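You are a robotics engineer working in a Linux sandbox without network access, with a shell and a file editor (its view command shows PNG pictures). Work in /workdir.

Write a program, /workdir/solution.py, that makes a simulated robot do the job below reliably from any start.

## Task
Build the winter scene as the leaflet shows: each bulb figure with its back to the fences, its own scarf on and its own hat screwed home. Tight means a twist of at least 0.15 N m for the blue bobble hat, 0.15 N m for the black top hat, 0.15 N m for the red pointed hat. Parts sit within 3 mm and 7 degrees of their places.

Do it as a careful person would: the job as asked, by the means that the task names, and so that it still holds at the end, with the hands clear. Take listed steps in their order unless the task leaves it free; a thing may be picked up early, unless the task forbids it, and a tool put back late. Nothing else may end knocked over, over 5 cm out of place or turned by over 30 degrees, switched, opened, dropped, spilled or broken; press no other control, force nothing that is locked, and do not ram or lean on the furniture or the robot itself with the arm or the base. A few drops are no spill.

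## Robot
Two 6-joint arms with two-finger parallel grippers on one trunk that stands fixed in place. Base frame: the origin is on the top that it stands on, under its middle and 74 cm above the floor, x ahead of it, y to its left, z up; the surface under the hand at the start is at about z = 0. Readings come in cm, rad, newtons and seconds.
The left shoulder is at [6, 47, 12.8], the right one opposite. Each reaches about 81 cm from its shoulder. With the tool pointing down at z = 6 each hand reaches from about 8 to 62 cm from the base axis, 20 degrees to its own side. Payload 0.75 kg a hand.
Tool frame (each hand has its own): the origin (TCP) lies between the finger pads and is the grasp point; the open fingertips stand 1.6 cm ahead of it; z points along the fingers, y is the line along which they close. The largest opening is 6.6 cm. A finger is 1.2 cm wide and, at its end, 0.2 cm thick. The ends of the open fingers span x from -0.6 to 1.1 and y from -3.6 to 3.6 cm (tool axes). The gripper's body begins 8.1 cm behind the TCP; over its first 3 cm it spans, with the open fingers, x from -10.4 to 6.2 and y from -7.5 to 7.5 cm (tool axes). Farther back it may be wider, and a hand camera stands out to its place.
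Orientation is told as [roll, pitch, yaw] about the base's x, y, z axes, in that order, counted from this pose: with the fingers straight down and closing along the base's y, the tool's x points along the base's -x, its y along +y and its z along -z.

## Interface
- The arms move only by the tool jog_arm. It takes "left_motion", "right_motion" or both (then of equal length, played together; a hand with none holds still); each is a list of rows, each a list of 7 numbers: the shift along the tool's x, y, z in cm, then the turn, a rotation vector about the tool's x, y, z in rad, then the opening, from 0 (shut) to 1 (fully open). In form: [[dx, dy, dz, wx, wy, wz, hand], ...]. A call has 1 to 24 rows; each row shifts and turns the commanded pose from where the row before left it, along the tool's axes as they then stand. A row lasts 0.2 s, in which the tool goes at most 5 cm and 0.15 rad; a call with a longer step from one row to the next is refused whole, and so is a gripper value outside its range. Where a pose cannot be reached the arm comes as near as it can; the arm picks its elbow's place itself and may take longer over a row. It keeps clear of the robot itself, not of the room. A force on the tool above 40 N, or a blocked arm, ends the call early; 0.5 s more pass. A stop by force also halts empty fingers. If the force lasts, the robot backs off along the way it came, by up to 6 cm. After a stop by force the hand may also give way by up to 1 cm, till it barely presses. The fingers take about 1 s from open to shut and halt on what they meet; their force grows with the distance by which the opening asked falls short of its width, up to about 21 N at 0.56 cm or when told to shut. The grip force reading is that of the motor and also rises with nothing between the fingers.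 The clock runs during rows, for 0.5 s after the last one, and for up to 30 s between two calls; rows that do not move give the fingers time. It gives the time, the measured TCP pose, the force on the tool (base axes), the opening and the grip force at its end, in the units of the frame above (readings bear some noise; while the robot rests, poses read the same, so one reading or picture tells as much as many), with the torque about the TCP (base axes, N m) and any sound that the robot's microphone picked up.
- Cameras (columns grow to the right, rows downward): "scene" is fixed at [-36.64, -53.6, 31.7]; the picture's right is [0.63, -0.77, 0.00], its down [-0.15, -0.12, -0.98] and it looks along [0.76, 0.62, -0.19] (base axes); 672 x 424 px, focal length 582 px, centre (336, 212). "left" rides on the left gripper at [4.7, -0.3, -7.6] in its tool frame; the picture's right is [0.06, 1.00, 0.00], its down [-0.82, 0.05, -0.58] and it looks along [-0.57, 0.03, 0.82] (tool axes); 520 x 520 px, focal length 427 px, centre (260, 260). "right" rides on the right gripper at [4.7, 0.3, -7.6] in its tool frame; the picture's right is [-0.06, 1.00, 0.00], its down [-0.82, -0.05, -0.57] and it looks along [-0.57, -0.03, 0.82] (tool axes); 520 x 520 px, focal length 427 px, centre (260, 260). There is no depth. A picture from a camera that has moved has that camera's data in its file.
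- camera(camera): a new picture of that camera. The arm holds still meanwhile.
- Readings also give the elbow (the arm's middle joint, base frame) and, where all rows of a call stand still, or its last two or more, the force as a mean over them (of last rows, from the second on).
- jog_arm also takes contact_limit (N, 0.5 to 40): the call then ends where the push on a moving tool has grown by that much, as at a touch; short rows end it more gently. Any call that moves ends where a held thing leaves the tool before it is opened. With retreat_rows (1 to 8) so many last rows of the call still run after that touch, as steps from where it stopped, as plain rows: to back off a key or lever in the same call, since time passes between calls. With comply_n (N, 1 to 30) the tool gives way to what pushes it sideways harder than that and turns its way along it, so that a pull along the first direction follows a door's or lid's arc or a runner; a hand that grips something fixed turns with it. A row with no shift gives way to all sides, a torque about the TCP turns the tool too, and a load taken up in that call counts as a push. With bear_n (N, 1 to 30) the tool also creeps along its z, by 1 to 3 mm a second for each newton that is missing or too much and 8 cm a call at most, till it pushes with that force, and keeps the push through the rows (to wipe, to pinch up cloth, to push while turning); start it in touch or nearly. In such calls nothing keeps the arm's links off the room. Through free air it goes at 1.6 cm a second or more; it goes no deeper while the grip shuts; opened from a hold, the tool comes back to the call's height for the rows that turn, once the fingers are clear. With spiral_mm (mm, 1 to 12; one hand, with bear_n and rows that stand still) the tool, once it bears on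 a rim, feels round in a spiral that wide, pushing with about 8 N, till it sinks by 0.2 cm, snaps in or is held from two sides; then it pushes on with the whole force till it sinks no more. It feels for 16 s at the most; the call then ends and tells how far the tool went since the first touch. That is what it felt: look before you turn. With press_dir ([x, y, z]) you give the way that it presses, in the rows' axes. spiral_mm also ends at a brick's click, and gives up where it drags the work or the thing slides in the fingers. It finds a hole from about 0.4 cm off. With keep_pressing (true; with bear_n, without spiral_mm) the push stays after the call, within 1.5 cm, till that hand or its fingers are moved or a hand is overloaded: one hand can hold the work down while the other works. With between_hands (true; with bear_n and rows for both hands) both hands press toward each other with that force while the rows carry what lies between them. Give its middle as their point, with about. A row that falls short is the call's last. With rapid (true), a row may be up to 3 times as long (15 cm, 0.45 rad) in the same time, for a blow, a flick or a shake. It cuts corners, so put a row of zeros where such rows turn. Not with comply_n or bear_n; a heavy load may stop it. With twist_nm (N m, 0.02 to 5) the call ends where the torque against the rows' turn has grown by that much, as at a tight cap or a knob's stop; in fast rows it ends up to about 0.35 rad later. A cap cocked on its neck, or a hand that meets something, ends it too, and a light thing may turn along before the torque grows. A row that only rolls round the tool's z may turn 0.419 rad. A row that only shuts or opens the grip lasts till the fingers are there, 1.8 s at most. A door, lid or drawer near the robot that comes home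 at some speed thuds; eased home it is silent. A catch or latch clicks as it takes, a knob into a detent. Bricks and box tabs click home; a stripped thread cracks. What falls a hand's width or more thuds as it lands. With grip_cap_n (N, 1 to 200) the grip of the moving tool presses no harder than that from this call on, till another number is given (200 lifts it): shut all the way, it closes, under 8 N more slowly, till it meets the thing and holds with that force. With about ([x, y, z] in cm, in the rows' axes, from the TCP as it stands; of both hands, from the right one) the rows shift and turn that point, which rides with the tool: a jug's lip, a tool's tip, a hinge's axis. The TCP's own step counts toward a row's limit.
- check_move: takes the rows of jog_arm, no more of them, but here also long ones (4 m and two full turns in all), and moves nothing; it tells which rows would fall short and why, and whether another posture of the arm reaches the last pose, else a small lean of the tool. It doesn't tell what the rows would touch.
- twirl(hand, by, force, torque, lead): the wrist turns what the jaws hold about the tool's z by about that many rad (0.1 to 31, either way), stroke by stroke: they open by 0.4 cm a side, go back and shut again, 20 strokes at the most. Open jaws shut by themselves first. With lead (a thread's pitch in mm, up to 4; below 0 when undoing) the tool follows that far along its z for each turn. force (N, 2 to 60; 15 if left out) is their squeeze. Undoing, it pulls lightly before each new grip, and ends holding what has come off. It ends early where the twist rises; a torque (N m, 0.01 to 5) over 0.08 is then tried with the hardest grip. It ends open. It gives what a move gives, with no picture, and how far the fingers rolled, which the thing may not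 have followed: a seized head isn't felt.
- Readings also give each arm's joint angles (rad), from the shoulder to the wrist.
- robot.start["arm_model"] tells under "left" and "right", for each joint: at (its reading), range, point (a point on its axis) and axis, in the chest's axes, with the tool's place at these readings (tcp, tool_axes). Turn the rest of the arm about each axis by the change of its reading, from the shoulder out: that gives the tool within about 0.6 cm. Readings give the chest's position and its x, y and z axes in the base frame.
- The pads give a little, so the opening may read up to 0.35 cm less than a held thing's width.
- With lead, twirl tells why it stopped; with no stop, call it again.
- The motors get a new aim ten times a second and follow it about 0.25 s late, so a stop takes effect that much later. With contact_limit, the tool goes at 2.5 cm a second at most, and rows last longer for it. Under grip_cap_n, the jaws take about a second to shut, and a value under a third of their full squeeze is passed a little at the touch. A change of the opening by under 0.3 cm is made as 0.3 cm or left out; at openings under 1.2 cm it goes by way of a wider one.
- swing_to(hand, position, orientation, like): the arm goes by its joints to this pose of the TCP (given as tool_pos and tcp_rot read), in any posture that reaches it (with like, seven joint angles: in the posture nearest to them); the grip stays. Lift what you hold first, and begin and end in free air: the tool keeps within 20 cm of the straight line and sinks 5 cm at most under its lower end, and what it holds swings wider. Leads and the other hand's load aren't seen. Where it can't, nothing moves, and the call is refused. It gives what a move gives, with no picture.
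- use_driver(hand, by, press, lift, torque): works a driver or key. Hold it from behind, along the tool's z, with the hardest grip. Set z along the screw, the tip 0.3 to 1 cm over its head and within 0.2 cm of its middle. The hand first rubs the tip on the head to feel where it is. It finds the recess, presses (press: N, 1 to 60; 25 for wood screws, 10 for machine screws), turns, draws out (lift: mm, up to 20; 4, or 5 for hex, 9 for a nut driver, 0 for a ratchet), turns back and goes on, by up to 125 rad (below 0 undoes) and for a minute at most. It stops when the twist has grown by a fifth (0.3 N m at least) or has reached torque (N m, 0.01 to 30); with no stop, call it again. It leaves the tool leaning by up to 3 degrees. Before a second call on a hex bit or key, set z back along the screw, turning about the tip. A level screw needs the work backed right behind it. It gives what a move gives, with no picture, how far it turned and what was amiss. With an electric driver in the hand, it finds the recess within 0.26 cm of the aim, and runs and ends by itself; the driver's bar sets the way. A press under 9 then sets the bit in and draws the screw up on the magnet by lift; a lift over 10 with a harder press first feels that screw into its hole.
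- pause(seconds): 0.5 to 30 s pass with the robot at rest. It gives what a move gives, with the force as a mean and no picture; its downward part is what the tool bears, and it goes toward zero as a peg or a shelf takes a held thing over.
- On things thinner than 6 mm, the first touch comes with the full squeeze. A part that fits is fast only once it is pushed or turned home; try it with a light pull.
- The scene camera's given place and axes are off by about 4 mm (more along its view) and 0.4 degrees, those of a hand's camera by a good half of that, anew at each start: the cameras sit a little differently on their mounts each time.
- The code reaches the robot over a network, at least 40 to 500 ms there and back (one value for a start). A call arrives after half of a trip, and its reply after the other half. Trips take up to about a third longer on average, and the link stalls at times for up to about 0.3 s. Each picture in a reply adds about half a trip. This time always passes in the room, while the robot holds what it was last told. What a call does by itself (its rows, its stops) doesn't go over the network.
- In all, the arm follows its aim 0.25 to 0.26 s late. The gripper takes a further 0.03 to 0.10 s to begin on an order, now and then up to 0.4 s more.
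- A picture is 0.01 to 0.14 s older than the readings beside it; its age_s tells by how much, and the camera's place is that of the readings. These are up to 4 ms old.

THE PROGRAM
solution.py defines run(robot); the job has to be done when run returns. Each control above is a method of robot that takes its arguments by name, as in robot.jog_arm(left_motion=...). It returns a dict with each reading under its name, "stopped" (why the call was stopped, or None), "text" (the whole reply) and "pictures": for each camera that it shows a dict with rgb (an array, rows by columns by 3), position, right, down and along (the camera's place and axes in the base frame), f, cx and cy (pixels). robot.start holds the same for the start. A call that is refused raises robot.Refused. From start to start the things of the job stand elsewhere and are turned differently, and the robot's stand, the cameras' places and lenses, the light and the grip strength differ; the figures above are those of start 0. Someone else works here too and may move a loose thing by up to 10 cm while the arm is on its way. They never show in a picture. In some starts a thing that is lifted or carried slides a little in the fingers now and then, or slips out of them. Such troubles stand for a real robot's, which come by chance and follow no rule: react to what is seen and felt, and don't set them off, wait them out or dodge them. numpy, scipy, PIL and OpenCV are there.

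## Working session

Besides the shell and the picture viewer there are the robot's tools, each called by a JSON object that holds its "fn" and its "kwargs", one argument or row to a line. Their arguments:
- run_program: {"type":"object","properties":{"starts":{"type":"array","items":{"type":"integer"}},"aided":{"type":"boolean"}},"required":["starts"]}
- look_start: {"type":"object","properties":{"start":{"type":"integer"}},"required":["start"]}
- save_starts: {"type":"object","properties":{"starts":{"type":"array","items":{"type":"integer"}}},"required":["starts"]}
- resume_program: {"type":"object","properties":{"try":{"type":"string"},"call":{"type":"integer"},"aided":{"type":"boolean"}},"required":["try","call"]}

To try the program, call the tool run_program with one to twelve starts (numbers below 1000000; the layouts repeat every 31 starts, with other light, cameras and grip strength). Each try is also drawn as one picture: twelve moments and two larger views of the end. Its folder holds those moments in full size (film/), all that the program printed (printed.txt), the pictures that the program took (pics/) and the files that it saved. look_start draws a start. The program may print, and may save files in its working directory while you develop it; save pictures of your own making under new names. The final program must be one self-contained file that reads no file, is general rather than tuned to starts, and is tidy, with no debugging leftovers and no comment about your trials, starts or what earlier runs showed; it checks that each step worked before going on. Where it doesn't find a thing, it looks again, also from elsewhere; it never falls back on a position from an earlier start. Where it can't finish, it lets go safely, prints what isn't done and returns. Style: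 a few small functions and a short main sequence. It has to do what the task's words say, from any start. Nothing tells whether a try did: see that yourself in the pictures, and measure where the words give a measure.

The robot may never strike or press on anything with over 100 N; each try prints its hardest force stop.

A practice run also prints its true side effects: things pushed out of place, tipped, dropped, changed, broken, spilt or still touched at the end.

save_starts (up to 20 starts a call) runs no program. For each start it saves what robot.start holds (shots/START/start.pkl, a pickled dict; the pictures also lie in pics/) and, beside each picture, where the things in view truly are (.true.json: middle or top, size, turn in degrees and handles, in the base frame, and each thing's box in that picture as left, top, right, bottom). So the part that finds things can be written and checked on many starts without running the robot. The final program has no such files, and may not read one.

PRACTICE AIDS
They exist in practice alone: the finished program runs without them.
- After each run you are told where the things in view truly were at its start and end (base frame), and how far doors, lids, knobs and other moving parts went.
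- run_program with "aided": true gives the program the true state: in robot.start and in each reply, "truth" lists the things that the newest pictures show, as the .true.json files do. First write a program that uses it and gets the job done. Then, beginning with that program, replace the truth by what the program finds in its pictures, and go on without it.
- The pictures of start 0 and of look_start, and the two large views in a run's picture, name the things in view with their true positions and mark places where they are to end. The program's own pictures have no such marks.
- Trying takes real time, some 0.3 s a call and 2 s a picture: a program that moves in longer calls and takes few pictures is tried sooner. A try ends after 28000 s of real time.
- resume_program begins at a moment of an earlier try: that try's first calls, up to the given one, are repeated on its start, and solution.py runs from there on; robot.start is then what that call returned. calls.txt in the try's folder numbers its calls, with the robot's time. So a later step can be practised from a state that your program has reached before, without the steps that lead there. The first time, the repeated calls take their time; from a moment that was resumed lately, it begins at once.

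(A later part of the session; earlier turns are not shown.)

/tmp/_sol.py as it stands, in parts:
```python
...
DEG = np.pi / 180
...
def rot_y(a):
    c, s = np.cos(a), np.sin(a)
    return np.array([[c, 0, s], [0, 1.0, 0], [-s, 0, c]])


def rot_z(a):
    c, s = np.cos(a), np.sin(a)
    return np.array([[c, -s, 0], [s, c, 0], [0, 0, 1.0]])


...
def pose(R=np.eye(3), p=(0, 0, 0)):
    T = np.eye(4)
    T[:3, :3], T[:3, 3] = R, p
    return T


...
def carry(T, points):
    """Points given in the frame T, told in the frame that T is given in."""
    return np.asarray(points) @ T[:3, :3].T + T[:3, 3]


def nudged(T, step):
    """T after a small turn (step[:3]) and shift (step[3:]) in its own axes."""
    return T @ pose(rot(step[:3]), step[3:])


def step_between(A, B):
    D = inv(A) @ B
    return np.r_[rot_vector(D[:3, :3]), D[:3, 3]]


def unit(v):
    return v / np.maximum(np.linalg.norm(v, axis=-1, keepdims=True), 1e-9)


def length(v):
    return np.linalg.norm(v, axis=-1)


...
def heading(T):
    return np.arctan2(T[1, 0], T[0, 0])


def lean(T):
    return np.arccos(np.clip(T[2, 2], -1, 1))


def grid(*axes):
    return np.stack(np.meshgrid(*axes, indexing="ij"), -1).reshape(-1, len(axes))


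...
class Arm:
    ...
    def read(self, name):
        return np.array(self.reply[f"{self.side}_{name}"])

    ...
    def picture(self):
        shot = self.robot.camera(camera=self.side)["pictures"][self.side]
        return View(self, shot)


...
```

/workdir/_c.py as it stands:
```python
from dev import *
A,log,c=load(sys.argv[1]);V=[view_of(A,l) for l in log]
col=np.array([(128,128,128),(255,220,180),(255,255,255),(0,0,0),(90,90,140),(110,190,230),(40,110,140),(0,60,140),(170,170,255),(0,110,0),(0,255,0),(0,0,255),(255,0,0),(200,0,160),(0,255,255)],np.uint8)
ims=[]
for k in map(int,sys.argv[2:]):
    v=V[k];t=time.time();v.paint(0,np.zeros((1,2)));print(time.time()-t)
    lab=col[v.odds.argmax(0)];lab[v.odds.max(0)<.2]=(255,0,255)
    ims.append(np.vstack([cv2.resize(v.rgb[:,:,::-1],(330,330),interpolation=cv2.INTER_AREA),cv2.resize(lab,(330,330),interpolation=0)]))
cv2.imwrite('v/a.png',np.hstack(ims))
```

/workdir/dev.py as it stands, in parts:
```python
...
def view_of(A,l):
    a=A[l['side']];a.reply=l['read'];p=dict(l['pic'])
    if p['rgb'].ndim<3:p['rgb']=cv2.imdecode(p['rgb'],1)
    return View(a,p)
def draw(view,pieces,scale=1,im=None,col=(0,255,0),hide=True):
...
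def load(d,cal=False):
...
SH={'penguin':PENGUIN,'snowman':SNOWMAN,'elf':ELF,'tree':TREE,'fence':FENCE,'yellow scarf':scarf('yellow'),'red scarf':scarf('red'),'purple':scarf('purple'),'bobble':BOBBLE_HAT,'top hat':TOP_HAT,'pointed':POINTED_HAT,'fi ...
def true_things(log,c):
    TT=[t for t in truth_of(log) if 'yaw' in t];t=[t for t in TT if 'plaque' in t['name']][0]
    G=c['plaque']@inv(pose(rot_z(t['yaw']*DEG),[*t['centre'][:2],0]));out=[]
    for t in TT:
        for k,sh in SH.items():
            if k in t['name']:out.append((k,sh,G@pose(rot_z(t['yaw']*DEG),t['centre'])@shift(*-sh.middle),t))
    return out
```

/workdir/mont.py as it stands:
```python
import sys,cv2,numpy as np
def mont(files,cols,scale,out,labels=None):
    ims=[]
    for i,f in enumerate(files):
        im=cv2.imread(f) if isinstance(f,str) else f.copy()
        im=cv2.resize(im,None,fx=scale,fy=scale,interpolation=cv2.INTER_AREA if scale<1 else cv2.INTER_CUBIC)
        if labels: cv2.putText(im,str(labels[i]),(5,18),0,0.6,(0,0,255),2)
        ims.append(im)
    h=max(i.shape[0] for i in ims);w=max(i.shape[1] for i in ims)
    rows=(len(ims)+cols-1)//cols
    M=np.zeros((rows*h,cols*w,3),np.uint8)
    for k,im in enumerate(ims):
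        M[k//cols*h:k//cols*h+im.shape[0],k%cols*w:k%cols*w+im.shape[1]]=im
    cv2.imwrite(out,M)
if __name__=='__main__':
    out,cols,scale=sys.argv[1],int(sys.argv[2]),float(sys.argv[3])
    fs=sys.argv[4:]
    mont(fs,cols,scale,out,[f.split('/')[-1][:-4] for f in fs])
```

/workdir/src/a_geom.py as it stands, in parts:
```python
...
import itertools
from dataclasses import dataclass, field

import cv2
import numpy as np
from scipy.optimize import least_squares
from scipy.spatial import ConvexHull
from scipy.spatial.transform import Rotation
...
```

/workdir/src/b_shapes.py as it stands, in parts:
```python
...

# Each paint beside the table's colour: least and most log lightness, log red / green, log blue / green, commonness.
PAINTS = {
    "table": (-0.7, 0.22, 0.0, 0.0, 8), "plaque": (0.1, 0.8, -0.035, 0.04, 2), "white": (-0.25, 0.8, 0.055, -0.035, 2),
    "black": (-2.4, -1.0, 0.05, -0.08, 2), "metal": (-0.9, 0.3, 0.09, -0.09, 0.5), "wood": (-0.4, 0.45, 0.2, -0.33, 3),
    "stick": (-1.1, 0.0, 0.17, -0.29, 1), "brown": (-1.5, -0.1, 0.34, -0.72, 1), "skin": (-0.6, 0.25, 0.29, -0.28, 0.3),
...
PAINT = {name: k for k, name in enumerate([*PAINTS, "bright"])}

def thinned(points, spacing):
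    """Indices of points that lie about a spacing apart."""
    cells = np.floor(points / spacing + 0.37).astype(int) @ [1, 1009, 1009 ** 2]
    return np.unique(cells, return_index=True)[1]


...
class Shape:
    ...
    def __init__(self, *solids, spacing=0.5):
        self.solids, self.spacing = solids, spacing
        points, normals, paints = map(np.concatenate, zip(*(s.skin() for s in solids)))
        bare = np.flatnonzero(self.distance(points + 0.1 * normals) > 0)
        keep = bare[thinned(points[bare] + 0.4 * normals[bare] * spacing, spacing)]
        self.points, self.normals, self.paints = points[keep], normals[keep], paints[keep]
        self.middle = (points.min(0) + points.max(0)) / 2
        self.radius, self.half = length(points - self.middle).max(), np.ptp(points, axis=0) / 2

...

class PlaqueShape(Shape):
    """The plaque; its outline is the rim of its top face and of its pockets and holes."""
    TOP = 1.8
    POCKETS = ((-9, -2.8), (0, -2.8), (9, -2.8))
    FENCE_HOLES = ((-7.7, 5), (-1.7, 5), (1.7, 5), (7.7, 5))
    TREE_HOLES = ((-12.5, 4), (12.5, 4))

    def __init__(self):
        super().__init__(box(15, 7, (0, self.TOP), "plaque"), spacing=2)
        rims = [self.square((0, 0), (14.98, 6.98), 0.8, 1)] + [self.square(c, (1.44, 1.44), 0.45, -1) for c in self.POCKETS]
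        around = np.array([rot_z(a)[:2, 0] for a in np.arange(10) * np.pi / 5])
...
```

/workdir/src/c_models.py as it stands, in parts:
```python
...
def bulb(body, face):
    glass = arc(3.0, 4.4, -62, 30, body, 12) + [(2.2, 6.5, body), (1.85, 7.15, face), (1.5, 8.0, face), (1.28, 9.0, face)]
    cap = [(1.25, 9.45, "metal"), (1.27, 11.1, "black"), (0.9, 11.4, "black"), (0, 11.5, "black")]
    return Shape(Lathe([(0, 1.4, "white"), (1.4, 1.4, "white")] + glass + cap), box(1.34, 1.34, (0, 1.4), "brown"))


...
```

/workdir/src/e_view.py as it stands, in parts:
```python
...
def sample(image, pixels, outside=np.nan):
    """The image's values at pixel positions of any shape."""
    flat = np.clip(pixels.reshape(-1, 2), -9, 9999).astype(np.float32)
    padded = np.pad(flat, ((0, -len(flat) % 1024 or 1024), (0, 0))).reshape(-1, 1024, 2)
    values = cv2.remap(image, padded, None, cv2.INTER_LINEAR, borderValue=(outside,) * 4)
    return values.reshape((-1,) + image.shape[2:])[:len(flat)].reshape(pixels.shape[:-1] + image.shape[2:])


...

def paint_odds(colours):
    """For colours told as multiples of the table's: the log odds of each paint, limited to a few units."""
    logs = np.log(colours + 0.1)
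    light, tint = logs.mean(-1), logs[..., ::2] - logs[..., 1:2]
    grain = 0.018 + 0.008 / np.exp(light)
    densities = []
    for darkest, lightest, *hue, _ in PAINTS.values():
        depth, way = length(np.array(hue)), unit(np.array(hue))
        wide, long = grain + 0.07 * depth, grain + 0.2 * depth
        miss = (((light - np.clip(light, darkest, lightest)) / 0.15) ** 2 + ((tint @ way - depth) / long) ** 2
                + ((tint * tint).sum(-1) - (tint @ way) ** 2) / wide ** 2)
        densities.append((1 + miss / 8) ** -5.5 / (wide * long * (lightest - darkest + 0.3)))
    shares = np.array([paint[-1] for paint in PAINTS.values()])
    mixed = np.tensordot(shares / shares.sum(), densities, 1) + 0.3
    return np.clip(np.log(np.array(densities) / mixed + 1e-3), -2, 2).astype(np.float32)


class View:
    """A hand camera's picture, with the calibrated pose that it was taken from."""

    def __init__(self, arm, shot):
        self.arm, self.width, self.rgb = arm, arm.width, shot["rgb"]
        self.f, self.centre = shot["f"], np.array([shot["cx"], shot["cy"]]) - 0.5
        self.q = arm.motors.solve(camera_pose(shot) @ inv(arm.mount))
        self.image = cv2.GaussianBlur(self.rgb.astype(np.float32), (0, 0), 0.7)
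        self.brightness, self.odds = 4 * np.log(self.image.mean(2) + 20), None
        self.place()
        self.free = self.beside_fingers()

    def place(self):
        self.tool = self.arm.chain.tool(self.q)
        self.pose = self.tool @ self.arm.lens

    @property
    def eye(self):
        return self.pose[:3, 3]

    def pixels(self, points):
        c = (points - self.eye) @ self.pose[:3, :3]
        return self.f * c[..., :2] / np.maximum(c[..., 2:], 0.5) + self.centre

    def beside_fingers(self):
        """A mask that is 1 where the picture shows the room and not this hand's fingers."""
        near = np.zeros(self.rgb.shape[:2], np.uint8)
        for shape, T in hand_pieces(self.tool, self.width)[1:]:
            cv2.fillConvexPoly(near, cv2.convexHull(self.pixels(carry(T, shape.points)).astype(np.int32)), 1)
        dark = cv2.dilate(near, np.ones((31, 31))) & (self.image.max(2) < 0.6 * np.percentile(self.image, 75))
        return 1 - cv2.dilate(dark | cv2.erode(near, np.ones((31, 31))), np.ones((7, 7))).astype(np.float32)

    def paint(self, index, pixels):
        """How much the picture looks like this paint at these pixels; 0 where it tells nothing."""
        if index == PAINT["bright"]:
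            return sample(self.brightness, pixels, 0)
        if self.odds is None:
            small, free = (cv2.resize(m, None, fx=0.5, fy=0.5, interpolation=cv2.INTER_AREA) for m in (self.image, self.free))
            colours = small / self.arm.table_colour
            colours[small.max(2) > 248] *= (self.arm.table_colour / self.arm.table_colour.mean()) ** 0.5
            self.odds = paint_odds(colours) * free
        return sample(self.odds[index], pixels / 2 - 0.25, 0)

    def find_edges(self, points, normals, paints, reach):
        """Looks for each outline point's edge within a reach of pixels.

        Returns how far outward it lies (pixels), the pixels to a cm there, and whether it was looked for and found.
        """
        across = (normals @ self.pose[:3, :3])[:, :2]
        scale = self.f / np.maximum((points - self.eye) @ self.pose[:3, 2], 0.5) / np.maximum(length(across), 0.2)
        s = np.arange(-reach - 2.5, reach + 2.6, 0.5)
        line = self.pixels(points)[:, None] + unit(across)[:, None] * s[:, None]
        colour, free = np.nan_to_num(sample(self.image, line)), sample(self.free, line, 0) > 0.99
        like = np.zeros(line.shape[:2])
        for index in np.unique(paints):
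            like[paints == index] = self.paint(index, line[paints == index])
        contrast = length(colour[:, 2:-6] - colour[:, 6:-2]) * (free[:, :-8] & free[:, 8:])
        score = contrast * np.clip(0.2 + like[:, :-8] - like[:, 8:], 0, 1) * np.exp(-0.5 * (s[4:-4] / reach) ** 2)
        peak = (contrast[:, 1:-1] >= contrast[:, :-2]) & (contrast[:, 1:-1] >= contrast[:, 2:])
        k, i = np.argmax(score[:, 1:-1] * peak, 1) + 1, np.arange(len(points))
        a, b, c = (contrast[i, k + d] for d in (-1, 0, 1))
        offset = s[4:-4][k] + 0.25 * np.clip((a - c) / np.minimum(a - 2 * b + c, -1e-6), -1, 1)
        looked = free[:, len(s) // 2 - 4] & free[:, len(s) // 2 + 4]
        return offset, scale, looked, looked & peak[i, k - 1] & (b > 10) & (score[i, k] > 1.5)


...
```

View /workdir/v/a.png

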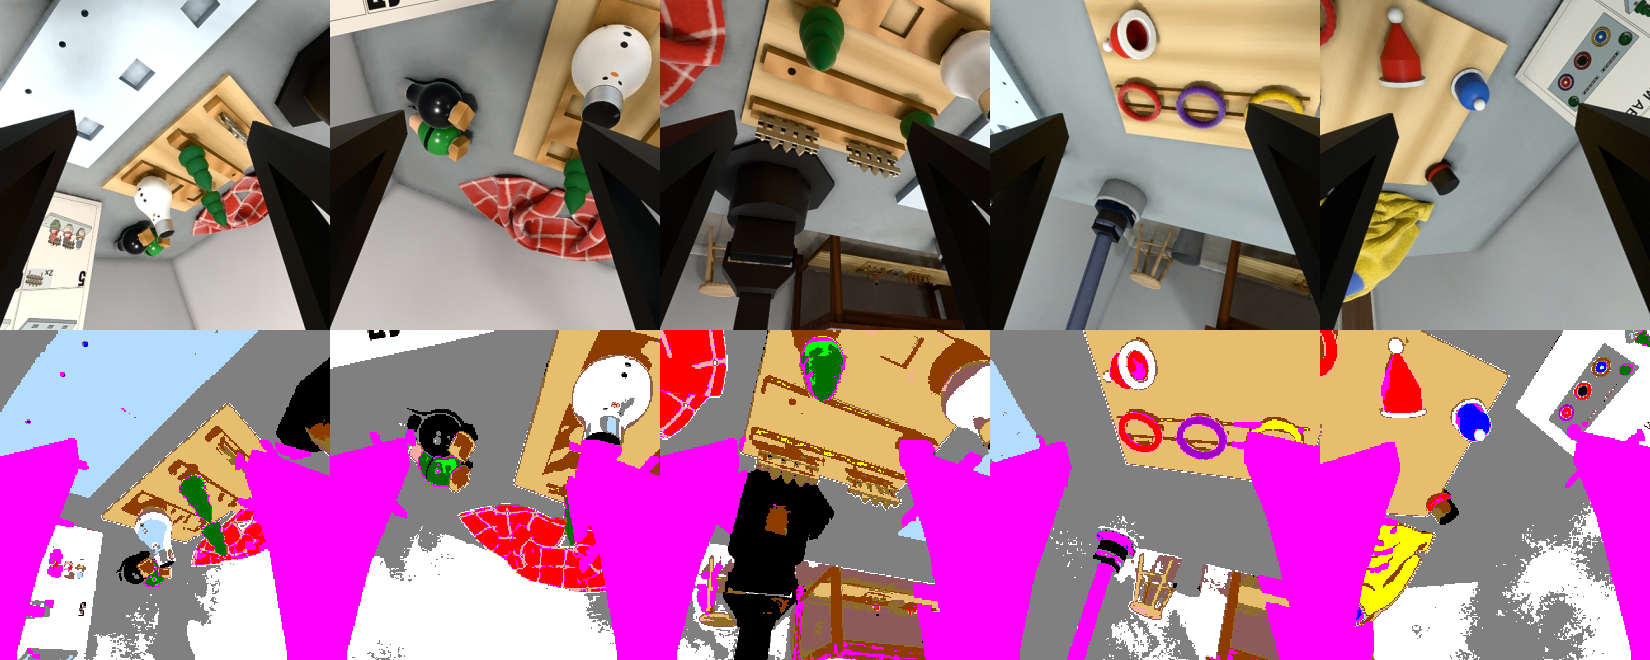

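```bash
cd /workdir && python3 - <<'E'
s=open('src/e_view.py').read()
a=s.index('    def paint(self, index, pixels):');b=s.index('    def find_edges')
s=s[:a]+'''    @property
    def odds(self):
        """For each paint, at half size: how much the picture looks like it; 0 where it tells nothing."""
        if self.known_odds is None:
            small, free = (cv2.resize(m, None, fx=0.5, fy=0.5, interpolation=cv2.INTER_AREA) for m in (self.image, self.free))
            colours = small / self.arm.table_colour
            odds = paint_odds(colours)
            odds[PAINT["white"]][small.min(2) > 238] = odds[PAINT["plaque"]][small.min(2) > 238] = 1.2
            self.known_odds = np.pad(odds * free, ((0, 0), (1, 1), (1, 1)))
        return self.known_odds

    def paint(self, index, pixels):
        if index == PAINT["bright"]:
            return sample(self.brightness, pixels, 0)
        return sample(self.odds[index], pixels / 2 + 0.75, 0)

    def odds_at(self, paints, points):
        cells = np.clip(self.pixels(points) / 2 + 1.25, 0, len(self.odds[0]) - 1).astype(np.int32)
        return self.odds[paints, cells[..., 1], cells[..., 0]]

    def shows(self, points):
        """Which of the points lie in the free part of the picture."""
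        return (sample(self.free, self.pixels(points), 0) > 0.5) & ((points - self.eye) @ self.pose[:3, 2] > 5)

'''+s[b:]
s=s.replace("self.brightness, self.odds = 4","self.brightness, self.known_odds = 4")
s=s.replace('''        wide, long = grain + 0.07 * depth, grain + 0.2 * depth
''','''        wide, long = grain + 0.07 * depth, grain + 0.22 * depth
''')
open('src/e_view.py','w').write(s)
s=open('src/b_shapes.py').read()
s=s.replace('"black": (-2.4, -1.0, 0.05, -0.08, 2)','"black": (-2.4, -1.0, 0.13, -0.22, 2)')
open('src/b_shapes.py','w').write(s)
E
cat > src/g_find.py <<'E'


# ---------------------------------------------------------------- finding things

RANDOM = np.random.default_rng(1)


def likeness(shape, poses, views, count=120):
    """For each pose: how well the shape's paints fill its outline in the pictures, and end there."""
    some = np.random.default_rng(0).permutation(len(shape.points))[:count]
    turned = poses[:, :3, :3].transpose(0, 2, 1)
    points, normals = shape.points[some] @ turned + poses[:, None, :3, 3], shape.normals[some] @ turned
    paints, middles = shape.paints[some], points.mean(1)
    total, seen = np.zeros(len(poses)), np.zeros(len(poses))
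    for view in views:
        shown = view.shows(middles) & (length(middles - view.eye) < 55 + shape.radius)
        P, N = points[shown], normals[shown]
        facing = np.einsum("hpi,hi->hp", N, unit(view.eye - middles[shown]))
        front, rim = np.maximum(facing, 0), np.maximum(1 - np.abs(facing) / 0.5, 0)
        inside = (view.odds_at(paints, P - 0.1 * N) * front).sum(1) / (front.sum(1) + 1)
        beyond = (np.maximum(view.odds_at(paints, P + shape.halo * N), 0) * rim).sum(1) / (rim.sum(1) + 1)
        total[shown] += np.maximum(inside - beyond, -0.5)
        seen += shown
    return total / (seen + 1.5)


def jostled(T, shape, turn, tilt, move, count):
    """Poses scattered round T: turned about the upright, tilted and moved, all about the shape's middle."""
    turns = Rotation.from_rotvec(RANDOM.normal(size=(count, 3)) * [tilt, tilt, turn]).as_matrix()
    poses = np.tile(T, (count, 1, 1))
    poses[:, :3, :3] = turns @ T[:3, :3]
    poses[:, :3, 3] = carry(T, shape.middle) + RANDOM.normal(size=(count, 3)) * move - poses[:, :3, :3] @ shape.middle
    poses[0] = T
    return poses


def climb(shape, T, views, flat=False, rounds=6):
    """The likeliest pose near T, with its likeness."""
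    for size in np.geomspace(1, 0.2, rounds):
        scale = size * shape.halo / 0.5
        poses = jostled(T, shape, 0.2 * size, 0.12 * size * (not flat), scale * np.array([0.5, 0.5, 0.5 * (not flat)]), 50)
        scores = likeness(shape, poses, views, 200)
        best = poses[np.argsort(-scores)[:4]]
        T = nudged(T, np.mean([step_between(T, B) for B in best], 0))
    return likeness(shape, T[None], views, 400)[0], T


def search(shape, rests, views, spots, flat=False, keep=5):
    """Likely poses of a shape, best first: each of its ways to rest is tried at each spot where its main paint shows."""
    paint = np.bincount(shape.paints).argmax()
    heart = shape.points[shape.paints == paint]
    seeds = []
    for rest in rests:
        probes = carry(rest, heart[:: 1 + len(heart) // 6]) + spots[:, None]
        seeds.append((rest, spots))
    poses = np.concatenate([np.tile(rest, (len(at), 1, 1)) + np.pad(at[..., None], ((0, 0), (0, 1), (3, 0))) for rest, at in seeds])
    for count, kept in ((10, 4000), (40, 500), (150, 100)):
        scores = np.concatenate([likeness(shape, part, views, count) for part in np.array_split(poses, 1 + len(poses) // 4000)])
        poses = poses[np.argsort(-scores)[:kept]]
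    chosen = []
    for T in poses:
        if len(chosen) < keep and all(length(T[:3, 3] - C[:3, 3]) > 5 * shape.halo or T[:3, 2] @ C[:3, 2] < 0.7 for C in chosen):
            chosen.append(T)
    return sorted((climb(shape, T, views, flat) for T in chosen), key=lambda found: -found[0])


def resting(shape, tilts, turns):
    """Poses of the shape at these tilts and turns, with its middle over the origin and its lowest point at z = 0."""
    poses = []
    for tilt, turn in itertools.product(tilts, turns):
        R = rot_z(turn * DEG) @ rot_y(tilt * DEG)
        poses.append(pose(R, [*-(R @ shape.middle)[:2], -(shape.points @ R[2]).min()]))
    return poses
E
python3 - <<'E'
s=open('/workdir/src/b_shapes.py').read()
s=s.replace("        self.solids, self.spacing = solids, spacing\n","        self.solids, self.spacing, self.halo = solids, spacing, max(spacing, 0.6)\n")
open('/workdir/src/b_shapes.py','w').write(s)
E
cat > exp/f1.py <<'E'
from dev import *
AR=np.arange(0,360,30)
K={'penguin':(104,),'snowman':(104,),'elf':(104,),'tree':(104,),'fence':(),'yellow scarf':(),'red scarf':(),'purple':(),'bobble':(100,),'top hat':(97,),'pointed':(108,),'figure b':(),'hat board':(),'leaflet':()}
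for d in sys.argv[1].split(','):
    A,log,c=load('data/'+d,True);V=[view_of(A,l) for l in log];TT=true_things(log,c)
    for k in (sys.argv[2:] or K):
        sh=SH[k];t0=time.time();flat=k in('figure b','hat board','leaflet')
        rests=resting(sh,(0,),np.arange(0,360 if flat else 180,15) if flat or k=='fence' else (0,))+resting(sh,K[k],AR)
        step=3 if flat else 1.3
        spots=grid(np.arange(14,66,step),np.arange(-48,60,step),(0,) if flat else (0.2,1.2))
        F=search(sh,rests,V,spots,flat)
        for kk,_,T,t in TT:
            if kk!=k:continue
            e=[length(carry(F_[1],sh.middle)-np.array(carry(T,sh.middle))) for F_ in F];i=int(np.argmin(e))
            print(d,k,'rank',i,'err %.1f'%e[i],'tilt %.0f/%.0f'%(lean(F[i][1])/DEG,t['tilt']),'yaw %.0f/%.0f'%(heading(F[i][1])/DEG,t['yaw']),np.array([f[0] for f in F]),np.array(e).round(0),'%.1fs'%(time.time()-t0))
E
cp exp/f1.py _c.py; python3 _c.py 14
```

```text
14 penguin rank 1 err 44.1 tilt 101/104 yaw 121/72 [0.29 0.17 0.   0.   0.  ] [ 45.  44. 105. 106. 105.] 2.4s
14 snowman rank 0 err 0.3 tilt 3/0 yaw -5/0 [0.71 0.46 0.26 0.26 0.26] [ 0. 26. 33. 37. 33.] 1.3s
14 elf rank 0 err 0.2 tilt 101/104 yaw -175/86 [0.27 0.   0.   0.   0.  ] [  0. 111. 110. 110. 110.] 1.1s
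14 tree rank 0 err 0.3 tilt 4/0 yaw -4/86 [0.66 0.64 0.37 0.16 0.14] [ 0.  0. 16. 22. 22.] 1.2s
14 tree rank 2 err 0.4 tilt 6/0 yaw 14/90 [0.66 0.64 0.37 0.16 0.14] [16. 16.  0. 34. 35.] 1.2s
14 fence rank 0 err 3.2 tilt 5/0 yaw 90/-90 [ 0.41  0.24  0.06  0.01 -0.  ] [ 3. 12.  8. 70. 67.] 1.1s
14 fence rank 1 err 0.3 tilt 4/0 yaw 88/-90 [ 0.41  0.24  0.06  0.01 -0.  ] [ 9.  0.  4. 59. 55.] 1.1s
14 yellow scarf rank 1 err 17.6 tilt 5/0 yaw -0/90 [0.37 0.33 0.26 0.24 0.23] [21. 18. 25. 19. 22.] 0.4s
14 red scarf rank 0 err 0.2 tilt 2/0 yaw 21/90 [1.17 0.25 0.   0.   0.  ] [ 0. 70. 77. 79. 41.] 0.3s
14 purple rank 0 err 0.4 tilt 5/0 yaw 5/90 [ 0.91  0.    0.   -0.2  -0.2 ] [ 0. 33. 85. 37. 43.] 0.3s
14 bobble rank 0 err 0.2 tilt 5/0 yaw 12/164 [ 0.63  0.18  0.    0.   -0.15] [ 0.  1. 72. 74. 21.] 1.1s
14 top hat rank 0 err 76.2 tilt 91/18 yaw -139/117 [0.19 0.18 0.17 0.09 0.06] [76. 79. 83. 83. 78.] 1.1s
14 pointed rank 1 err 43.2 tilt 107/109 yaw -115/-160 [0. 0. 0. 0. 0.] [43. 43. 44. 76. 75.] 1.1s
14 figure b rank 3 err 0.3 tilt 0/0 yaw 104/-90 [ 0.03  0.   -0.12 -0.17 -0.27] [59. 93. 64.  0. 67.] 0.6s
14 hat board rank 0 err 2.2 tilt 0/0 yaw -170/-90 [ 0.02  0.01  0.   -0.06 -0.15] [ 2. 10. 36.  5. 57.] 0.6s
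14 leaflet rank 1 err 8.7 tilt 0/0 yaw -58/-90 [0.31 0.23 0.22 0.17 0.1 ] [10.  9. 54. 14. 66.] 0.5s
```

```bash
cd /workdir && cat > exp/f2.py <<'E'
from dev import *
AR=np.arange(0,360,30)
K={'penguin':(104,),'snowman':(104,),'elf':(104,),'tree':(104,),'fence':(),'yellow scarf':(),'red scarf':(),'purple':(),'bobble':(100,),'top hat':(97,),'pointed':(108,),'figure b':(),'hat board':(),'leaflet':()}
d=sys.argv[1]
A,log,c=load('data/'+d,True);V=[view_of(A,l) for l in log];TT=true_things(log,c);ims=[]
for k in (sys.argv[2:] or K):
    sh=SH[k];flat=k in('figure b','hat board','leaflet')
    for kk,_,T,t in TT:
        if kk!=k:continue
        if t['tilt']>3:
            m=carry(T,sh.middle)
            F=search(sh,resting(sh,(t['tilt'],),AR),V,grid(m[0]+np.arange(-2,2.1),m[1]+np.arange(-2,2.1),(0,.8)),flat);T=F[0][1]
        per=[(i,likeness(sh,T[None],[v],400)[0]*2.5) for i,v in enumerate(V) if v.shows(carry(T,sh.middle[None]))[0]]
        print(k,likeness(sh,T[None],V,400),' '.join('%d:%.1f'%p for p in per))
        for i,s in sorted(per,key=lambda p:p[1])[::max(1,len(per)//5)][:6]:
            im=draw(V[i],[(sh,T)]);u=V[i].pixels(carry(T,sh.middle));r=int(min(250,sh.radius*1.5*427/length(V[i].eye-T[:3,3])))
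            im=cv2.resize(cv2.getRectSubPix(im,(2*r,2*r),tuple(map(float,u))),(200,200));cv2.putText(im,'%d %.1f'%(i,s),(3,15),0,.5,(0,0,255),2);ims.append(im)
        while len(ims)%6:ims.append(np.zeros((200,200,3),np.uint8))
mont(ims,6,1,'v/a.png')
E
cp exp/f2.py _c.py; python3 _c.py 14 penguin 'yellow scarf' 'top hat' pointed 'figure b' leaflet
```

```text
penguin [-0.14] 5:0.0 9:0.0 10:-0.0 12:-0.5 13:-0.1 14:-0.1 30:0.0
yellow scarf [0.86] 4:0.0 7:0.0 11:0.0 25:0.9 31:1.5 32:1.4
top hat [0.12] 0:0.0 2:0.0 7:0.0 11:0.0 16:0.0 27:0.7 28:0.2 29:-0.2 30:0.1 31:-0.1
pointed [0.66] 0:0.9 2:0.9 7:0.0 11:0.0 16:0.9 22:0.7 25:0.7 26:0.7 27:0.9 28:0.6
figure b [-0.2] 1:-0.5 8:0.0 9:-0.3 12:-0.2 13:-0.1 14:-0.0 15:0.1 18:-0.3 21:-0.3 23:-0.3 24:-0.3 25:0.0 30:0.0
leaflet [0.15] 2:0.0 11:0.2 16:-0.1 30:0.1 33:1.0
```

View /workdir/v/a.png

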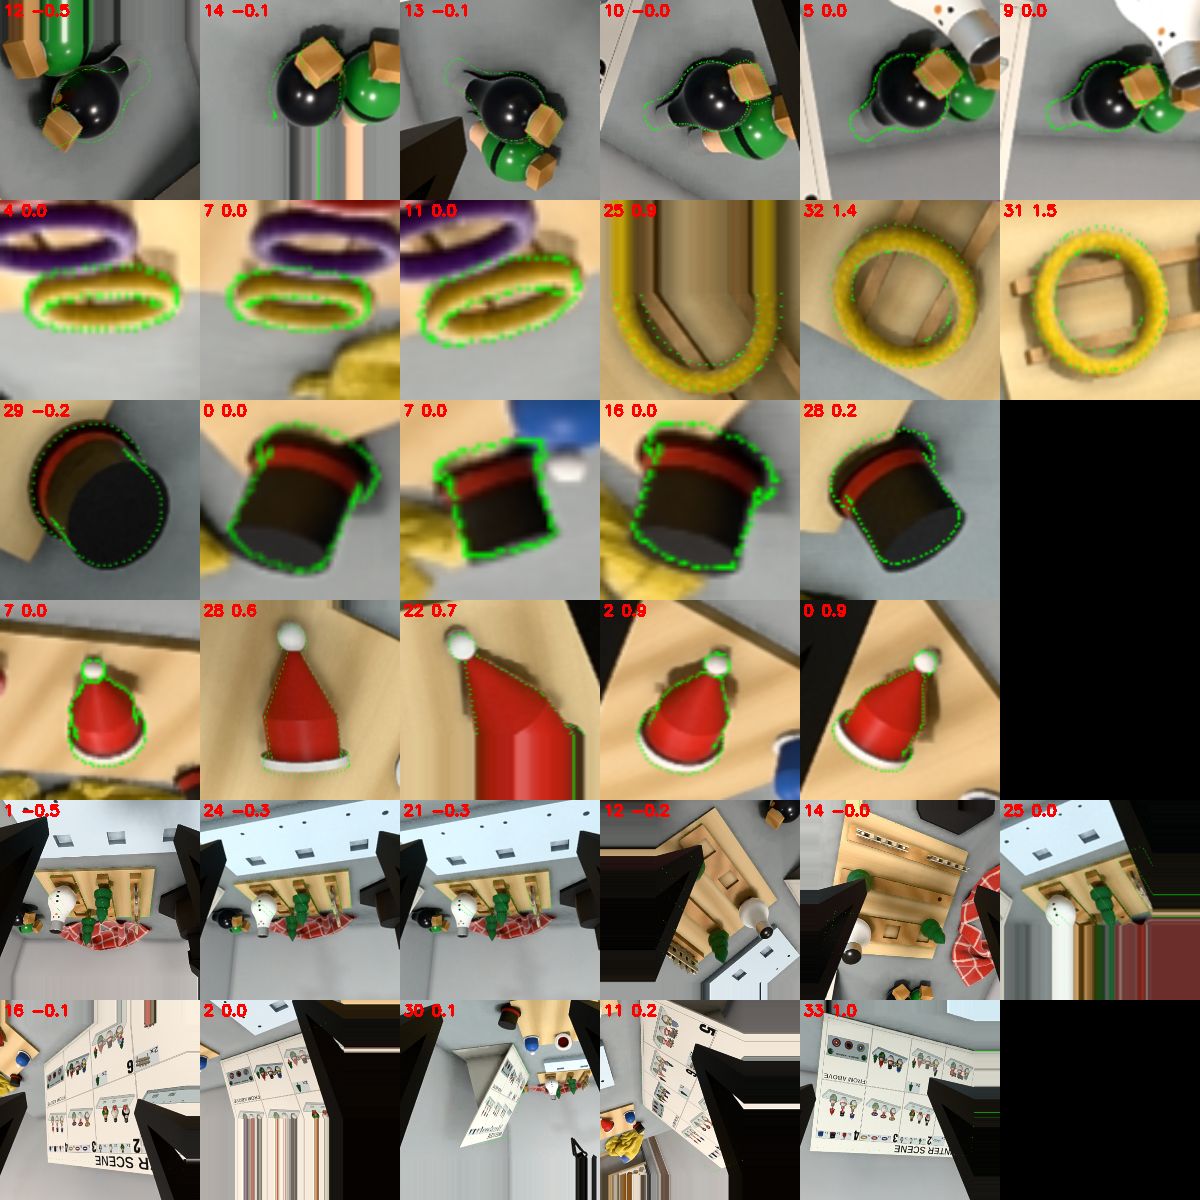

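```bash
cd /workdir && python3 - <<'E'
s=open('src/b_shapes.py').read()
a=s.index('# Each paint beside');b=s.index('def thinned')
s=s[:a]+'''# Each paint beside the table's colour: least and most log lightness, log red / green, log blue / green.
PAINTS = {
    "table": (-0.7, 0.22, 0.0, 0.0), "plaque": (0.1, 0.8, -0.035, 0.04), "wood": (-0.4, 0.45, 0.2, -0.35),
    "white": (-0.25, 0.8, 0.055, -0.035), "black": (-2.4, -1.0, 0.13, -0.22), "stick": (-1.1, 0.0, 0.17, -0.29),
    "brown": (-1.5, 0.0, 0.33, -0.68), "skin": (-0.6, 0.25, 0.29, -0.28), "leaf": (-1.8, -0.6, -0.85, -0.85),
    "green": (-1.6, -0.4, -1.05, -1.05), "red": (-1.5, -0.1, 1.25, -0.35), "blue": (-1.1, 0.0, -0.7, 0.56),
    "purple": (-1.2, 0.0, 0.54, 0.77), "yellow": (-0.9, 0.2, 0.24, -1.45)}
PAINT = {name: k for k, name in enumerate([*PAINTS, "mirror", "bright"])}


'''+s[b:]
open('src/b_shapes.py','w').write(s)
s=open('src/c_models.py').read()
s=s.replace('''cap = [(1.25, 9.45, "metal"), (1.27, 11.1, "black"), (0.9, 11.4, "black"), (0, 11.5, "black")]''','''cap = [(r, z, "mirror") for r, z in ((1.25, 9.45), (1.27, 11.1), (0.9, 11.4), (0, 11.5))]''').replace('"metal"','"mirror"')
open('src/c_models.py','w').write(s)
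s=open('src/e_view.py').read()
a=s.index('def paint_odds');b=s.index('class View')
s=s[:a]+'''def paint_odds(colours):
    """For colours told as multiples of the table's: from -1 to 1, how much they are each paint and no background."""
    logs = np.log(colours + 0.1)
    light, tint = logs.mean(-1), logs[..., ::2] - logs[..., 1:2]
    grain = 0.018 + 0.008 / np.exp(light)
    fits = []
    for darkest, lightest, *hue in PAINTS.values():
        depth, way = length(np.array(hue)), unit(np.array(hue))
        wide, long = grain + 0.08 * depth, grain + 0.22 * depth
        miss = (((light - np.clip(light, darkest, lightest)) / 0.15) ** 2 + ((tint @ way - depth) / long) ** 2
                + ((tint * tint).sum(-1) - (tint @ way) ** 2) / wide ** 2)
        fits.append((1 + miss / 8) ** -5.5)
    grounds = [PAINT[name] for name in ("table", "plaque", "wood")]
    rivals = [0.01 + 0.5 * sum(fits[g] for g in grounds if g != k) for k in range(len(fits))]
    return np.array([(fit - rival) / (fit + rival) for fit, rival in zip(fits, rivals)] + [0 * light], np.float32)


'''+s[b:]
s=s.replace("small.min(2) > 238] = 1.2","small.min(2) > 238] = 0.7")
open('src/e_view.py','w').write(s)
s=open('src/g_find.py').read()
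s=s.replace("np.maximum(inside - beyond, -0.5)","np.maximum(inside - 0.7 * beyond, -0.3)")
s=s.replace("/ (front.sum(1) + 1)","/ (front.sum(1) + 0.1)").replace("/ (rim.sum(1) + 1)","/ (rim.sum(1) + 0.1)")
open('src/g_find.py','w').write(s)
E
cp exp/f1.py _c.py; python3 _c.py 14,8
```

```text
14 penguin rank 1 err 43.5 tilt 105/104 yaw -122/72 [0.23 0.22 0.22 0.2  0.19] [44. 43. 45. 44. 44.] 2.4s
14 snowman rank 0 err 0.6 tilt 3/0 yaw 6/0 [0.37 0.28 0.21 0.19 0.18] [ 1. 26. 33. 20. 30.] 1.3s
14 elf rank 0 err 0.2 tilt 103/104 yaw -161/86 [0.19 0.   0.   0.   0.  ] [  0. 101. 103. 110. 111.] 1.1s
14 tree rank 0 err 0.2 tilt 3/0 yaw -9/86 [0.4  0.39 0.32 0.14 0.11] [ 0.  0. 16. 22. 19.] 1.1s
14 tree rank 2 err 0.4 tilt 5/0 yaw 13/90 [0.4  0.39 0.32 0.14 0.11] [16. 16.  0. 34. 30.] 1.1s
14 fence rank 0 err 0.5 tilt 4/0 yaw 88/-90 [0.15 0.09 0.05 0.   0.  ] [ 1. 12. 98. 98. 87.] 1.0s
14 fence rank 1 err 0.4 tilt 1/0 yaw 88/-90 [0.15 0.09 0.05 0.   0.  ] [12.  0. 86. 86. 75.] 1.0s
14 yellow scarf rank 2 err 17.7 tilt 4/0 yaw -4/90 [0.3  0.29 0.28 0.25 0.23] [24. 23. 18. 19. 19.] 0.4s
14 red scarf rank 0 err 0.2 tilt 3/0 yaw 18/90 [0.62 0.19 0.   0.   0.  ] [ 0. 70. 77. 41. 79.] 0.3s
14 purple rank 0 err 0.3 tilt 6/0 yaw 6/90 [ 0.46  0.    0.    0.   -0.12] [ 0. 33. 86. 84. 77.] 0.3s
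14 bobble rank 0 err 0.2 tilt 5/0 yaw 12/164 [ 0.34  0.11  0.    0.   -0.04] [ 0.  1. 48. 47. 22.] 1.1s
14 top hat rank 2 err 76.3 tilt 10/18 yaw 32/117 [0.24 0.23 0.21 0.2  0.16] [80. 77. 76. 77. 83.] 1.1s
14 pointed rank 0 err 2.1 tilt 12/109 yaw 7/-160 [0.13 0.1  0.06 0.02 0.  ] [ 2. 69. 69. 31. 43.] 1.2s
14 figure b rank 0 err 0.4 tilt 0/0 yaw 91/-90 [0.17 0.1  0.08 0.05] [ 0. 60. 61. 68.] 0.6s
14 hat board rank 1 err 3.1 tilt 0/0 yaw -81/-90 [ 0.19  0.1   0.02  0.   -0.04] [60.  3.  5. 36.  3.] 0.6s
14 leaflet rank 0 err 7.5 tilt 0/0 yaw -63/-90 [0.21 0.16 0.12 0.12] [ 8. 14. 58. 30.] 0.5s
8 penguin rank 3 err 27.3 tilt 109/0 yaw 89/-86 [0.21 0.18 0.16 0.15 0.14] [86. 86. 86. 27. 27.] 2.2s
8 snowman rank 0 err 0.8 tilt 5/0 yaw -2/4 [0.35 0.26 0.25 0.23 0.21] [ 1. 11. 25. 26. 42.] 1.4s
8 elf rank 3 err 87.6 tilt 110/0 yaw -107/-86 [0. 0. 0. 0. 0.] [88. 92. 97. 88. 90.] 1.1s
8 tree rank 0 err 16.7 tilt 0/71 yaw -10/-151 [0.28 0.   0.   0.   0.  ] [17. 96. 92. 99. 91.] 1.1s
8 tree rank 0 err 0.1 tilt 0/0 yaw -10/94 [0.28 0.   0.   0.   0.  ] [ 0. 80. 76. 83. 75.] 1.1s
8 fence rank 1 err 1.1 tilt 10/3 yaw 91/-86 [ 0.06  0.06  0.05  0.   -0.  ] [88.  1. 91. 88.  7.] 1.0s
8 fence rank 1 err 11.1 tilt 10/0 yaw 91/-86 [ 0.06  0.06  0.05  0.   -0.  ] [77. 11. 79. 76. 14.] 1.0s
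8 yellow scarf rank 0 err 0.3 tilt 3/0 yaw 4/94 [0.57 0.29 0.29 0.28 0.26] [ 0. 21. 18. 16. 22.] 0.3s
8 red scarf rank 0 err 0.2 tilt 3/0 yaw 1/94 [0.65 0.26 0.24 0.19 0.17] [ 0. 72. 76. 74. 74.] 0.3s
8 purple rank 0 err 0.1 tilt 4/0 yaw 10/94 [0.45 0.   0.   0.   0.  ] [ 0. 41. 25. 43. 42.] 0.3s
8 bobble rank 0 err 0.1 tilt 4/0 yaw -6/40 [0.37 0.   0.   0.   0.  ] [ 0. 34. 39. 34. 34.] 1.1s
8 top hat rank 1 err 80.0 tilt 89/0 yaw 126/88 [0.17 0.16 0.14 0.1  0.08] [84. 80. 85. 84. 81.] 1.1s
8 pointed rank 2 err 16.4 tilt 107/109 yaw -161/172 [0.11 0.07 0.   0.   0.  ] [94. 91. 16. 18. 31.] 1.2s
8 figure b rank 0 err 0.6 tilt 0/0 yaw 96/-86 [0.13 0.1  0.09 0.   0.  ] [ 1. 60. 61. 35. 90.] 0.6s
8 hat board rank 0 err 1.3 tilt 0/0 yaw 7/-86 [ 0.13  0.07  0.01  0.   -0.01] [ 1. 61. 52. 38. 47.] 0.6s
8 leaflet rank 2 err 7.7 tilt 0/0 yaw -101/-89 [0.22 0.19 0.19 0.13 0.12] [55. 20.  8. 28. 15.] 0.6s
```

```bash
cd /workdir && python3 - <<'E'
s=open('src/b_shapes.py').read()
s=s.replace('''        self.solids, self.spacing, self.halo = solids, spacing, max(spacing, 0.6)
''','''        self.solids, self.spacing = solids, spacing
''')
s=s.replace('''

class PlaqueShape(Shape):''','''
    @cached_property
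    def looks(self):
        """For each of the SIDES that it may be seen from: points that show, points just beside it, and their paints."""
        random, gap, looks = np.random.default_rng(0), max(self.spacing, 0.6), []
        for side in SIDES:
            facing, depth = self.normals @ side, self.points @ side
            flat = self.points - np.outer(depth, side)
            tree = KDTree(flat)
            apart, near = tree.query(flat, 10)
            covered = ((apart < 0.7 * self.spacing) & (depth[near] > depth[:, None] + 2.5 * self.spacing)).any(1)
            shown = np.maximum(facing - 0.2, 0) * ~covered + 1e-9
            outward = gap * unit(self.normals - np.outer(facing, side))
            beside = (tree.query(flat + outward)[0] > 0.75 * gap) + 1e-9
            a, b = (random.choice(len(flat), 100, p=weights / weights.sum()) for weights in (shown, beside))
            looks.append(([self.points[a], self.points[b] + outward[b]], [self.paints[a], self.paints[b]]))
        return [np.array(column) for column in zip(*looks)]


class PlaqueShape(Shape):''')
s=s.replace('''def thinned(''','''SIDES = np.array([(rot_z(2.4 * k) @ rot_y(np.arccos(1 - (k + 0.5) / 75)))[:, 2] for k in range(150)])


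def thinned(''').replace('''"bright"])}


SIDES''','''"bright"])}
SIDES''')
open('src/b_shapes.py','w').write(s)
s=open('src/a_geom.py').read()
s=s.replace("from dataclasses import dataclass, field\n","from dataclasses import dataclass, field\nfrom functools import cached_property\n").replace("import ConvexHull","import ConvexHull, KDTree")
open('src/a_geom.py','w').write(s)
E
cat > src/g_find.py <<'E'


# ---------------------------------------------------------------- finding things

RANDOM = np.random.default_rng(1)


def likeness(shape, poses, views, count=100, edge=1.0):
    """For each pose, up to 1: how well the shape's paints fill its outline in the pictures, and end there."""
    points, paints = (column[:, :1 + (edge > 0), :count] for column in shape.looks)
    R, p = poses[:, :3, :3], poses[:, :3, 3]
    middles, total, seen = R @ shape.middle + p, np.zeros(len(poses)), np.zeros(len(poses))
    for view in views:
        k = np.flatnonzero(view.shows(middles) & (length(middles - view.eye) < 50 + shape.radius))
        side = (np.einsum("hi,hij->hj", view.eye - middles[k], R[k]) @ SIDES.T).argmax(1)
        odds = view.odds_at(paints[side], points[side] @ R[k, None].swapaxes(2, 3) + p[k, None, None])
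        total[k] += np.maximum(odds[:, 0].mean(1) - edge * np.maximum(odds[:, -1], 0).mean(1), -0.3)
        seen[k] += 1
    return total / (seen + 1.5)


def jostled(poses, shape, spread):
    """The poses, each tilted, turned and moved at random about the shape's middle."""
    steps = RANDOM.normal(size=(len(poses), 6)) * spread
    moved = poses.copy()
    moved[:, :3, :3] = Rotation.from_rotvec(steps[:, :3]).as_matrix() @ poses[:, :3, :3]
    moved[:, :3, 3] += steps[:, 3:] + (poses - moved)[:, :3, :3] @ shape.middle
    return moved


def climb(shape, poses, views, spread, tries, count):
    """Each pose replaced by the likeliest of some near it; best first, with their likenesses."""
    around = np.array([poses] + [jostled(poses, shape, spread) for _ in range(tries)])
    scores = likeness(shape, around.reshape(-1, 4, 4), views, count).reshape(tries + 1, -1)
    order = np.argsort(-scores.max(0))
    return around[scores.argmax(0)[order], order], scores.max(0)[order]


def distinct(shape, poses, count, apart):
    """The first poses that differ from one another in place or in the way that they point."""
    marks = np.c_[poses[:, :3, :3] @ shape.middle + poses[:, :3, 3], 2 * apart * poses[:, :3, 2]]
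    return poses[np.sort(np.unique(np.round(marks / apart), axis=0, return_index=True)[1])[:count]]


def search(shape, rests, views, spots, spread):
    """Likely poses of a shape, best first, with their likenesses: each way to rest is tried at each spot."""
    poses = np.repeat(rests, len(spots), 0)
    poses[:, :3, 3] += np.tile(spots, (len(rests), 1))
    scores = np.concatenate([likeness(shape, some, views, 10, 0) for some in np.array_split(poses, 1 + len(poses) // 9000)])
    poses = poses[np.argsort(-scores)[:2500]]
    for kept, tries, count, size in ((2500, 1, 20, 1), (400, 6, 30, 1), (120, 10, 50, 0.8), (40, 16, 100, 0.6),
                                     (16, 30, 100, 0.4), (12, 30, 100, 0.3), (12, 30, 100, 0.2)):
        poses, scores = climb(shape, distinct(shape, poses, kept, 3 * spread[3] / size ** 0.5), views, size * spread, tries, count)
    return poses, scores


def resting(shape, tilts, turns):
    """Poses of the shape at these tilts and turns, with its middle over the origin and its lowest point at z = 0."""
    poses = []
    for tilt, turn in itertools.product(tilts, turns):
        R = rot_z(turn * DEG) @ rot_y(tilt * DEG)
        poses.append(pose(R, [*-(R @ shape.middle)[:2], -(shape.points @ R[2]).min()]))
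    return poses
E
cat > exp/f1.py <<'E'
from dev import *
AR=np.arange(0,360,30)
K={'penguin':(104,),'snowman':(104,),'elf':(104,),'tree':(75,104),'fence':(),'yellow scarf':(),'red scarf':(),'purple':(),'bobble':(100,),'top hat':(97,),'pointed':(108,),'figure b':(),'hat board':(),'leaflet':()}
for d in sys.argv[1].split(','):
    A,log,c=load('data/'+d,True);V=[view_of(A,l) for l in log];TT=true_things(log,c)
    for k in (sys.argv[2:] or K):
        sh=SH[k];t0=time.time();flat=k in('figure b','hat board','leaflet')
        rests=resting(sh,(0,),np.arange(0,360 if flat else 180,15) if flat or k=='fence' else (0,))+resting(sh,K[k],AR)
        step=3 if flat else 1.4
        spots=grid(np.arange(14,66,step),np.arange(-48,60,step),(0,) if flat else (0.2,1.2))
        P,S=search(sh,rests,V,spots,np.array([0,0,.08,1,1,0]) if flat else np.array([.08,.08,.15,.4,.4,.4]))
        for kk,_,T,t in TT:
            if kk!=k:continue
            e=np.array([length(carry(F_,sh.middle)-np.array(carry(T,sh.middle))) for F_ in P]);i=int(np.argmax(e<2.5))
            allt=[carry(T_,sh.middle) for k_,_,T_,_ in TT if k_==k]
            false=[s for F_,s in zip(P,S) if min(length(carry(F_,sh.middle)-m) for m in allt)>4]
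            print(d,k,'rank',i,'err %.1f'%e[i],'tilt %.0f/%.0f'%(lean(P[i])/DEG,t['tilt']),'yaw %.0f/%.0f'%(heading(P[i])/DEG,t['yaw']),'score %.2f false %.2f'%(S[i],max(false,default=0)),'%.1fs'%(time.time()-t0))
E
cp exp/f1.py _c.py; python3 _c.py 14,8
```

```text
14 penguin rank 0 err 43.4 tilt 98/104 yaw 63/72 score 0.23 false 0.23 2.9s
14 snowman rank 0 err 0.6 tilt 7/0 yaw -1/0 score 0.45 false 0.38 1.4s
14 elf rank 0 err 0.2 tilt 107/104 yaw -154/86 score 0.30 false 0.00 1.1s
14 tree rank 0 err 0.4 tilt 6/0 yaw 2/86 score 0.46 false 0.33 1.8s
14 tree rank 1 err 0.3 tilt 1/0 yaw 2/90 score 0.40 false 0.33 1.8s
14 fence rank 0 err 1.7 tilt 3/0 yaw 91/-90 score 0.19 false 0.07 1.1s
14 fence rank 1 err 0.7 tilt 3/0 yaw 89/-90 score 0.17 false 0.07 1.1s
14 yellow scarf rank 0 err 0.3 tilt 11/0 yaw 26/90 score 0.45 false 0.19 0.4s
14 red scarf rank 0 err 0.3 tilt 5/0 yaw -14/90 score 0.53 false 0.26 0.3s
14 purple rank 0 err 0.4 tilt 4/0 yaw -9/90 score 0.46 false 0.00 0.3s
14 bobble rank 0 err 0.2 tilt 1/0 yaw -7/164 score 0.50 false 0.12 1.0s
14 top hat rank 0 err 0.5 tilt 5/18 yaw 3/117 score 0.24 false 0.19 1.0s
14 pointed rank 0 err 0.7 tilt 122/109 yaw -103/-160 score 0.39 false 0.23 1.0s
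14 figure b rank 0 err 0.2 tilt 0/0 yaw 91/-90 score 0.36 false 0.28 0.7s
14 hat board rank 2 err 1.0 tilt 0/0 yaw 177/-90 score 0.23 false 0.36 0.6s
14 leaflet rank 0 err 1.5 tilt 0/0 yaw -83/-90 score 0.26 false 0.21 0.6s
8 penguin rank 0 err 85.8 tilt 14/0 yaw 12/-86 score 0.20 false 0.20 2.0s
8 snowman rank 0 err 0.2 tilt 4/0 yaw -6/4 score 0.42 false 0.35 1.1s
8 elf rank 0 err 0.3 tilt 3/0 yaw 1/-86 score 0.23 false 0.00 0.8s
8 tree rank 1 err 0.4 tilt 79/71 yaw 151/-151 score 0.25 false 0.00 1.4s
8 tree rank 0 err 0.4 tilt 10/0 yaw 6/94 score 0.33 false 0.00 1.4s
8 fence rank 0 err 11.7 tilt 12/3 yaw 94/-86 score 0.15 false 0.14 0.7s
8 fence rank 0 err 0.8 tilt 12/0 yaw 94/-86 score 0.15 false 0.14 0.7s
8 yellow scarf rank 0 err 0.3 tilt 1/0 yaw 10/94 score 0.54 false 0.20 0.2s
8 red scarf rank 0 err 0.2 tilt 1/0 yaw 4/94 score 0.60 false 0.22 0.2s
8 purple rank 0 err 0.1 tilt 8/0 yaw -2/94 score 0.38 false 0.00 0.1s
8 bobble rank 0 err 0.1 tilt 3/0 yaw -9/40 score 0.55 false 0.08 0.8s
8 top hat rank 0 err 33.0 tilt 5/0 yaw 16/88 score 0.15 false 0.15 0.7s
8 pointed rank 0 err 0.4 tilt 108/109 yaw -130/172 score 0.47 false 0.26 0.8s
8 figure b rank 2 err 1.0 tilt 0/0 yaw -177/-86 score 0.20 false 0.33 0.4s
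8 hat board rank 0 err 1.0 tilt 0/0 yaw 4/-86 score 0.27 false 0.23 0.4s
8 leaflet rank 1 err 1.8 tilt 0/0 yaw -87/-89 score 0.27 false 0.26 0.3s
```

```bash
cd /workdir && cat > exp/f3.py <<'E'
from dev import *
AR=np.arange(0,360,30)
d=sys.argv[1]
A,log,c=load('data/'+d,True);V=[view_of(A,l) for l in log];TT=true_things(log,c);ims=[]
for k in sys.argv[2:]:
    sh=SH[k];main=np.bincount(sh.paints).argmax()
    for kk,_,T,t in TT:
        if kk!=k:continue
        if t['tilt']>3:
            m=carry(T,sh.middle)
            T=search(sh,resting(sh,(t['tilt'],),AR),V,grid(m[0]+np.arange(-1,1.1),m[1]+np.arange(-1,1.1),(0,.8)),np.array([.08,.08,.15,.4,.4,.4]))[0][0]
        per=[(i,likeness(sh,T[None],[v])[0]*2.5,likeness(sh,T[None],[v],100,0)[0]*2.5) for i,v in enumerate(V) if v.shows(carry(T,sh.middle[None]))[0] and length(v.eye-T[:3,3])<50+sh.radius]
        print(k,likeness(sh,T[None],V),' '.join('%d:%.1f/%.1f'%p for p in per))
        row=[]
        for i,s,s0 in sorted(per,key=lambda p:p[1])[::max(1,len(per)//4)][:4]:
            u=V[i].pixels(carry(T,sh.middle));r=int(min(250,sh.radius*1.5*427/length(V[i].eye-T[:3,3])))
            o=cv2.resize(V[i].odds[main][1:-1,1:-1],(520,520));o=np.repeat((o*127+127).astype(np.uint8)[...,None],3,2)
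            for im in(V[i].rgb[:,:,::-1].copy(),draw(V[i],[(sh,T)],im=o)):
                im=cv2.resize(cv2.getRectSubPix(im,(2*r,2*r),tuple(map(float,u))),(170,170));cv2.putText(im,'%d %.1f %.1f'%(i,s,s0),(3,15),0,.5,(0,0,255),2);ims.append(im)
        while len(ims)%8:ims.append(np.zeros((170,170,3),np.uint8))
        break
mont(ims,8,1,'v/a.png')
E
cp exp/f3.py _c.py; python3 _c.py 8 penguin elf snowman 'top hat' tree fence
```

```text
penguin [-0.22] 2:-0.3/-0.3 5:-0.3/-0.3 9:-0.3/-0.3 11:-0.3/-0.3 12:-0.2/-0.1 13:-0.1/-0.0 14:-0.3/-0.3 15:-0.3/-0.2
elf [0.1] 9:0.1/0.2 12:0.2/0.3 13:0.2/0.3 14:0.1/0.2 15:0.1/0.1
snowman [0.33] 2:0.5/0.6 5:0.5/0.6 9:0.5/0.6 10:0.4/0.5 11:0.3/0.3 12:0.3/0.3
top hat [-0.19] 27:-0.3/-0.3 29:-0.3/-0.3 30:-0.3/-0.3 31:-0.2/-0.1
tree [0.23] 9:0.2/0.3 14:0.5/0.6 15:0.3/0.4
fence [0.07] 14:0.2/0.3 15:0.0/0.0
```

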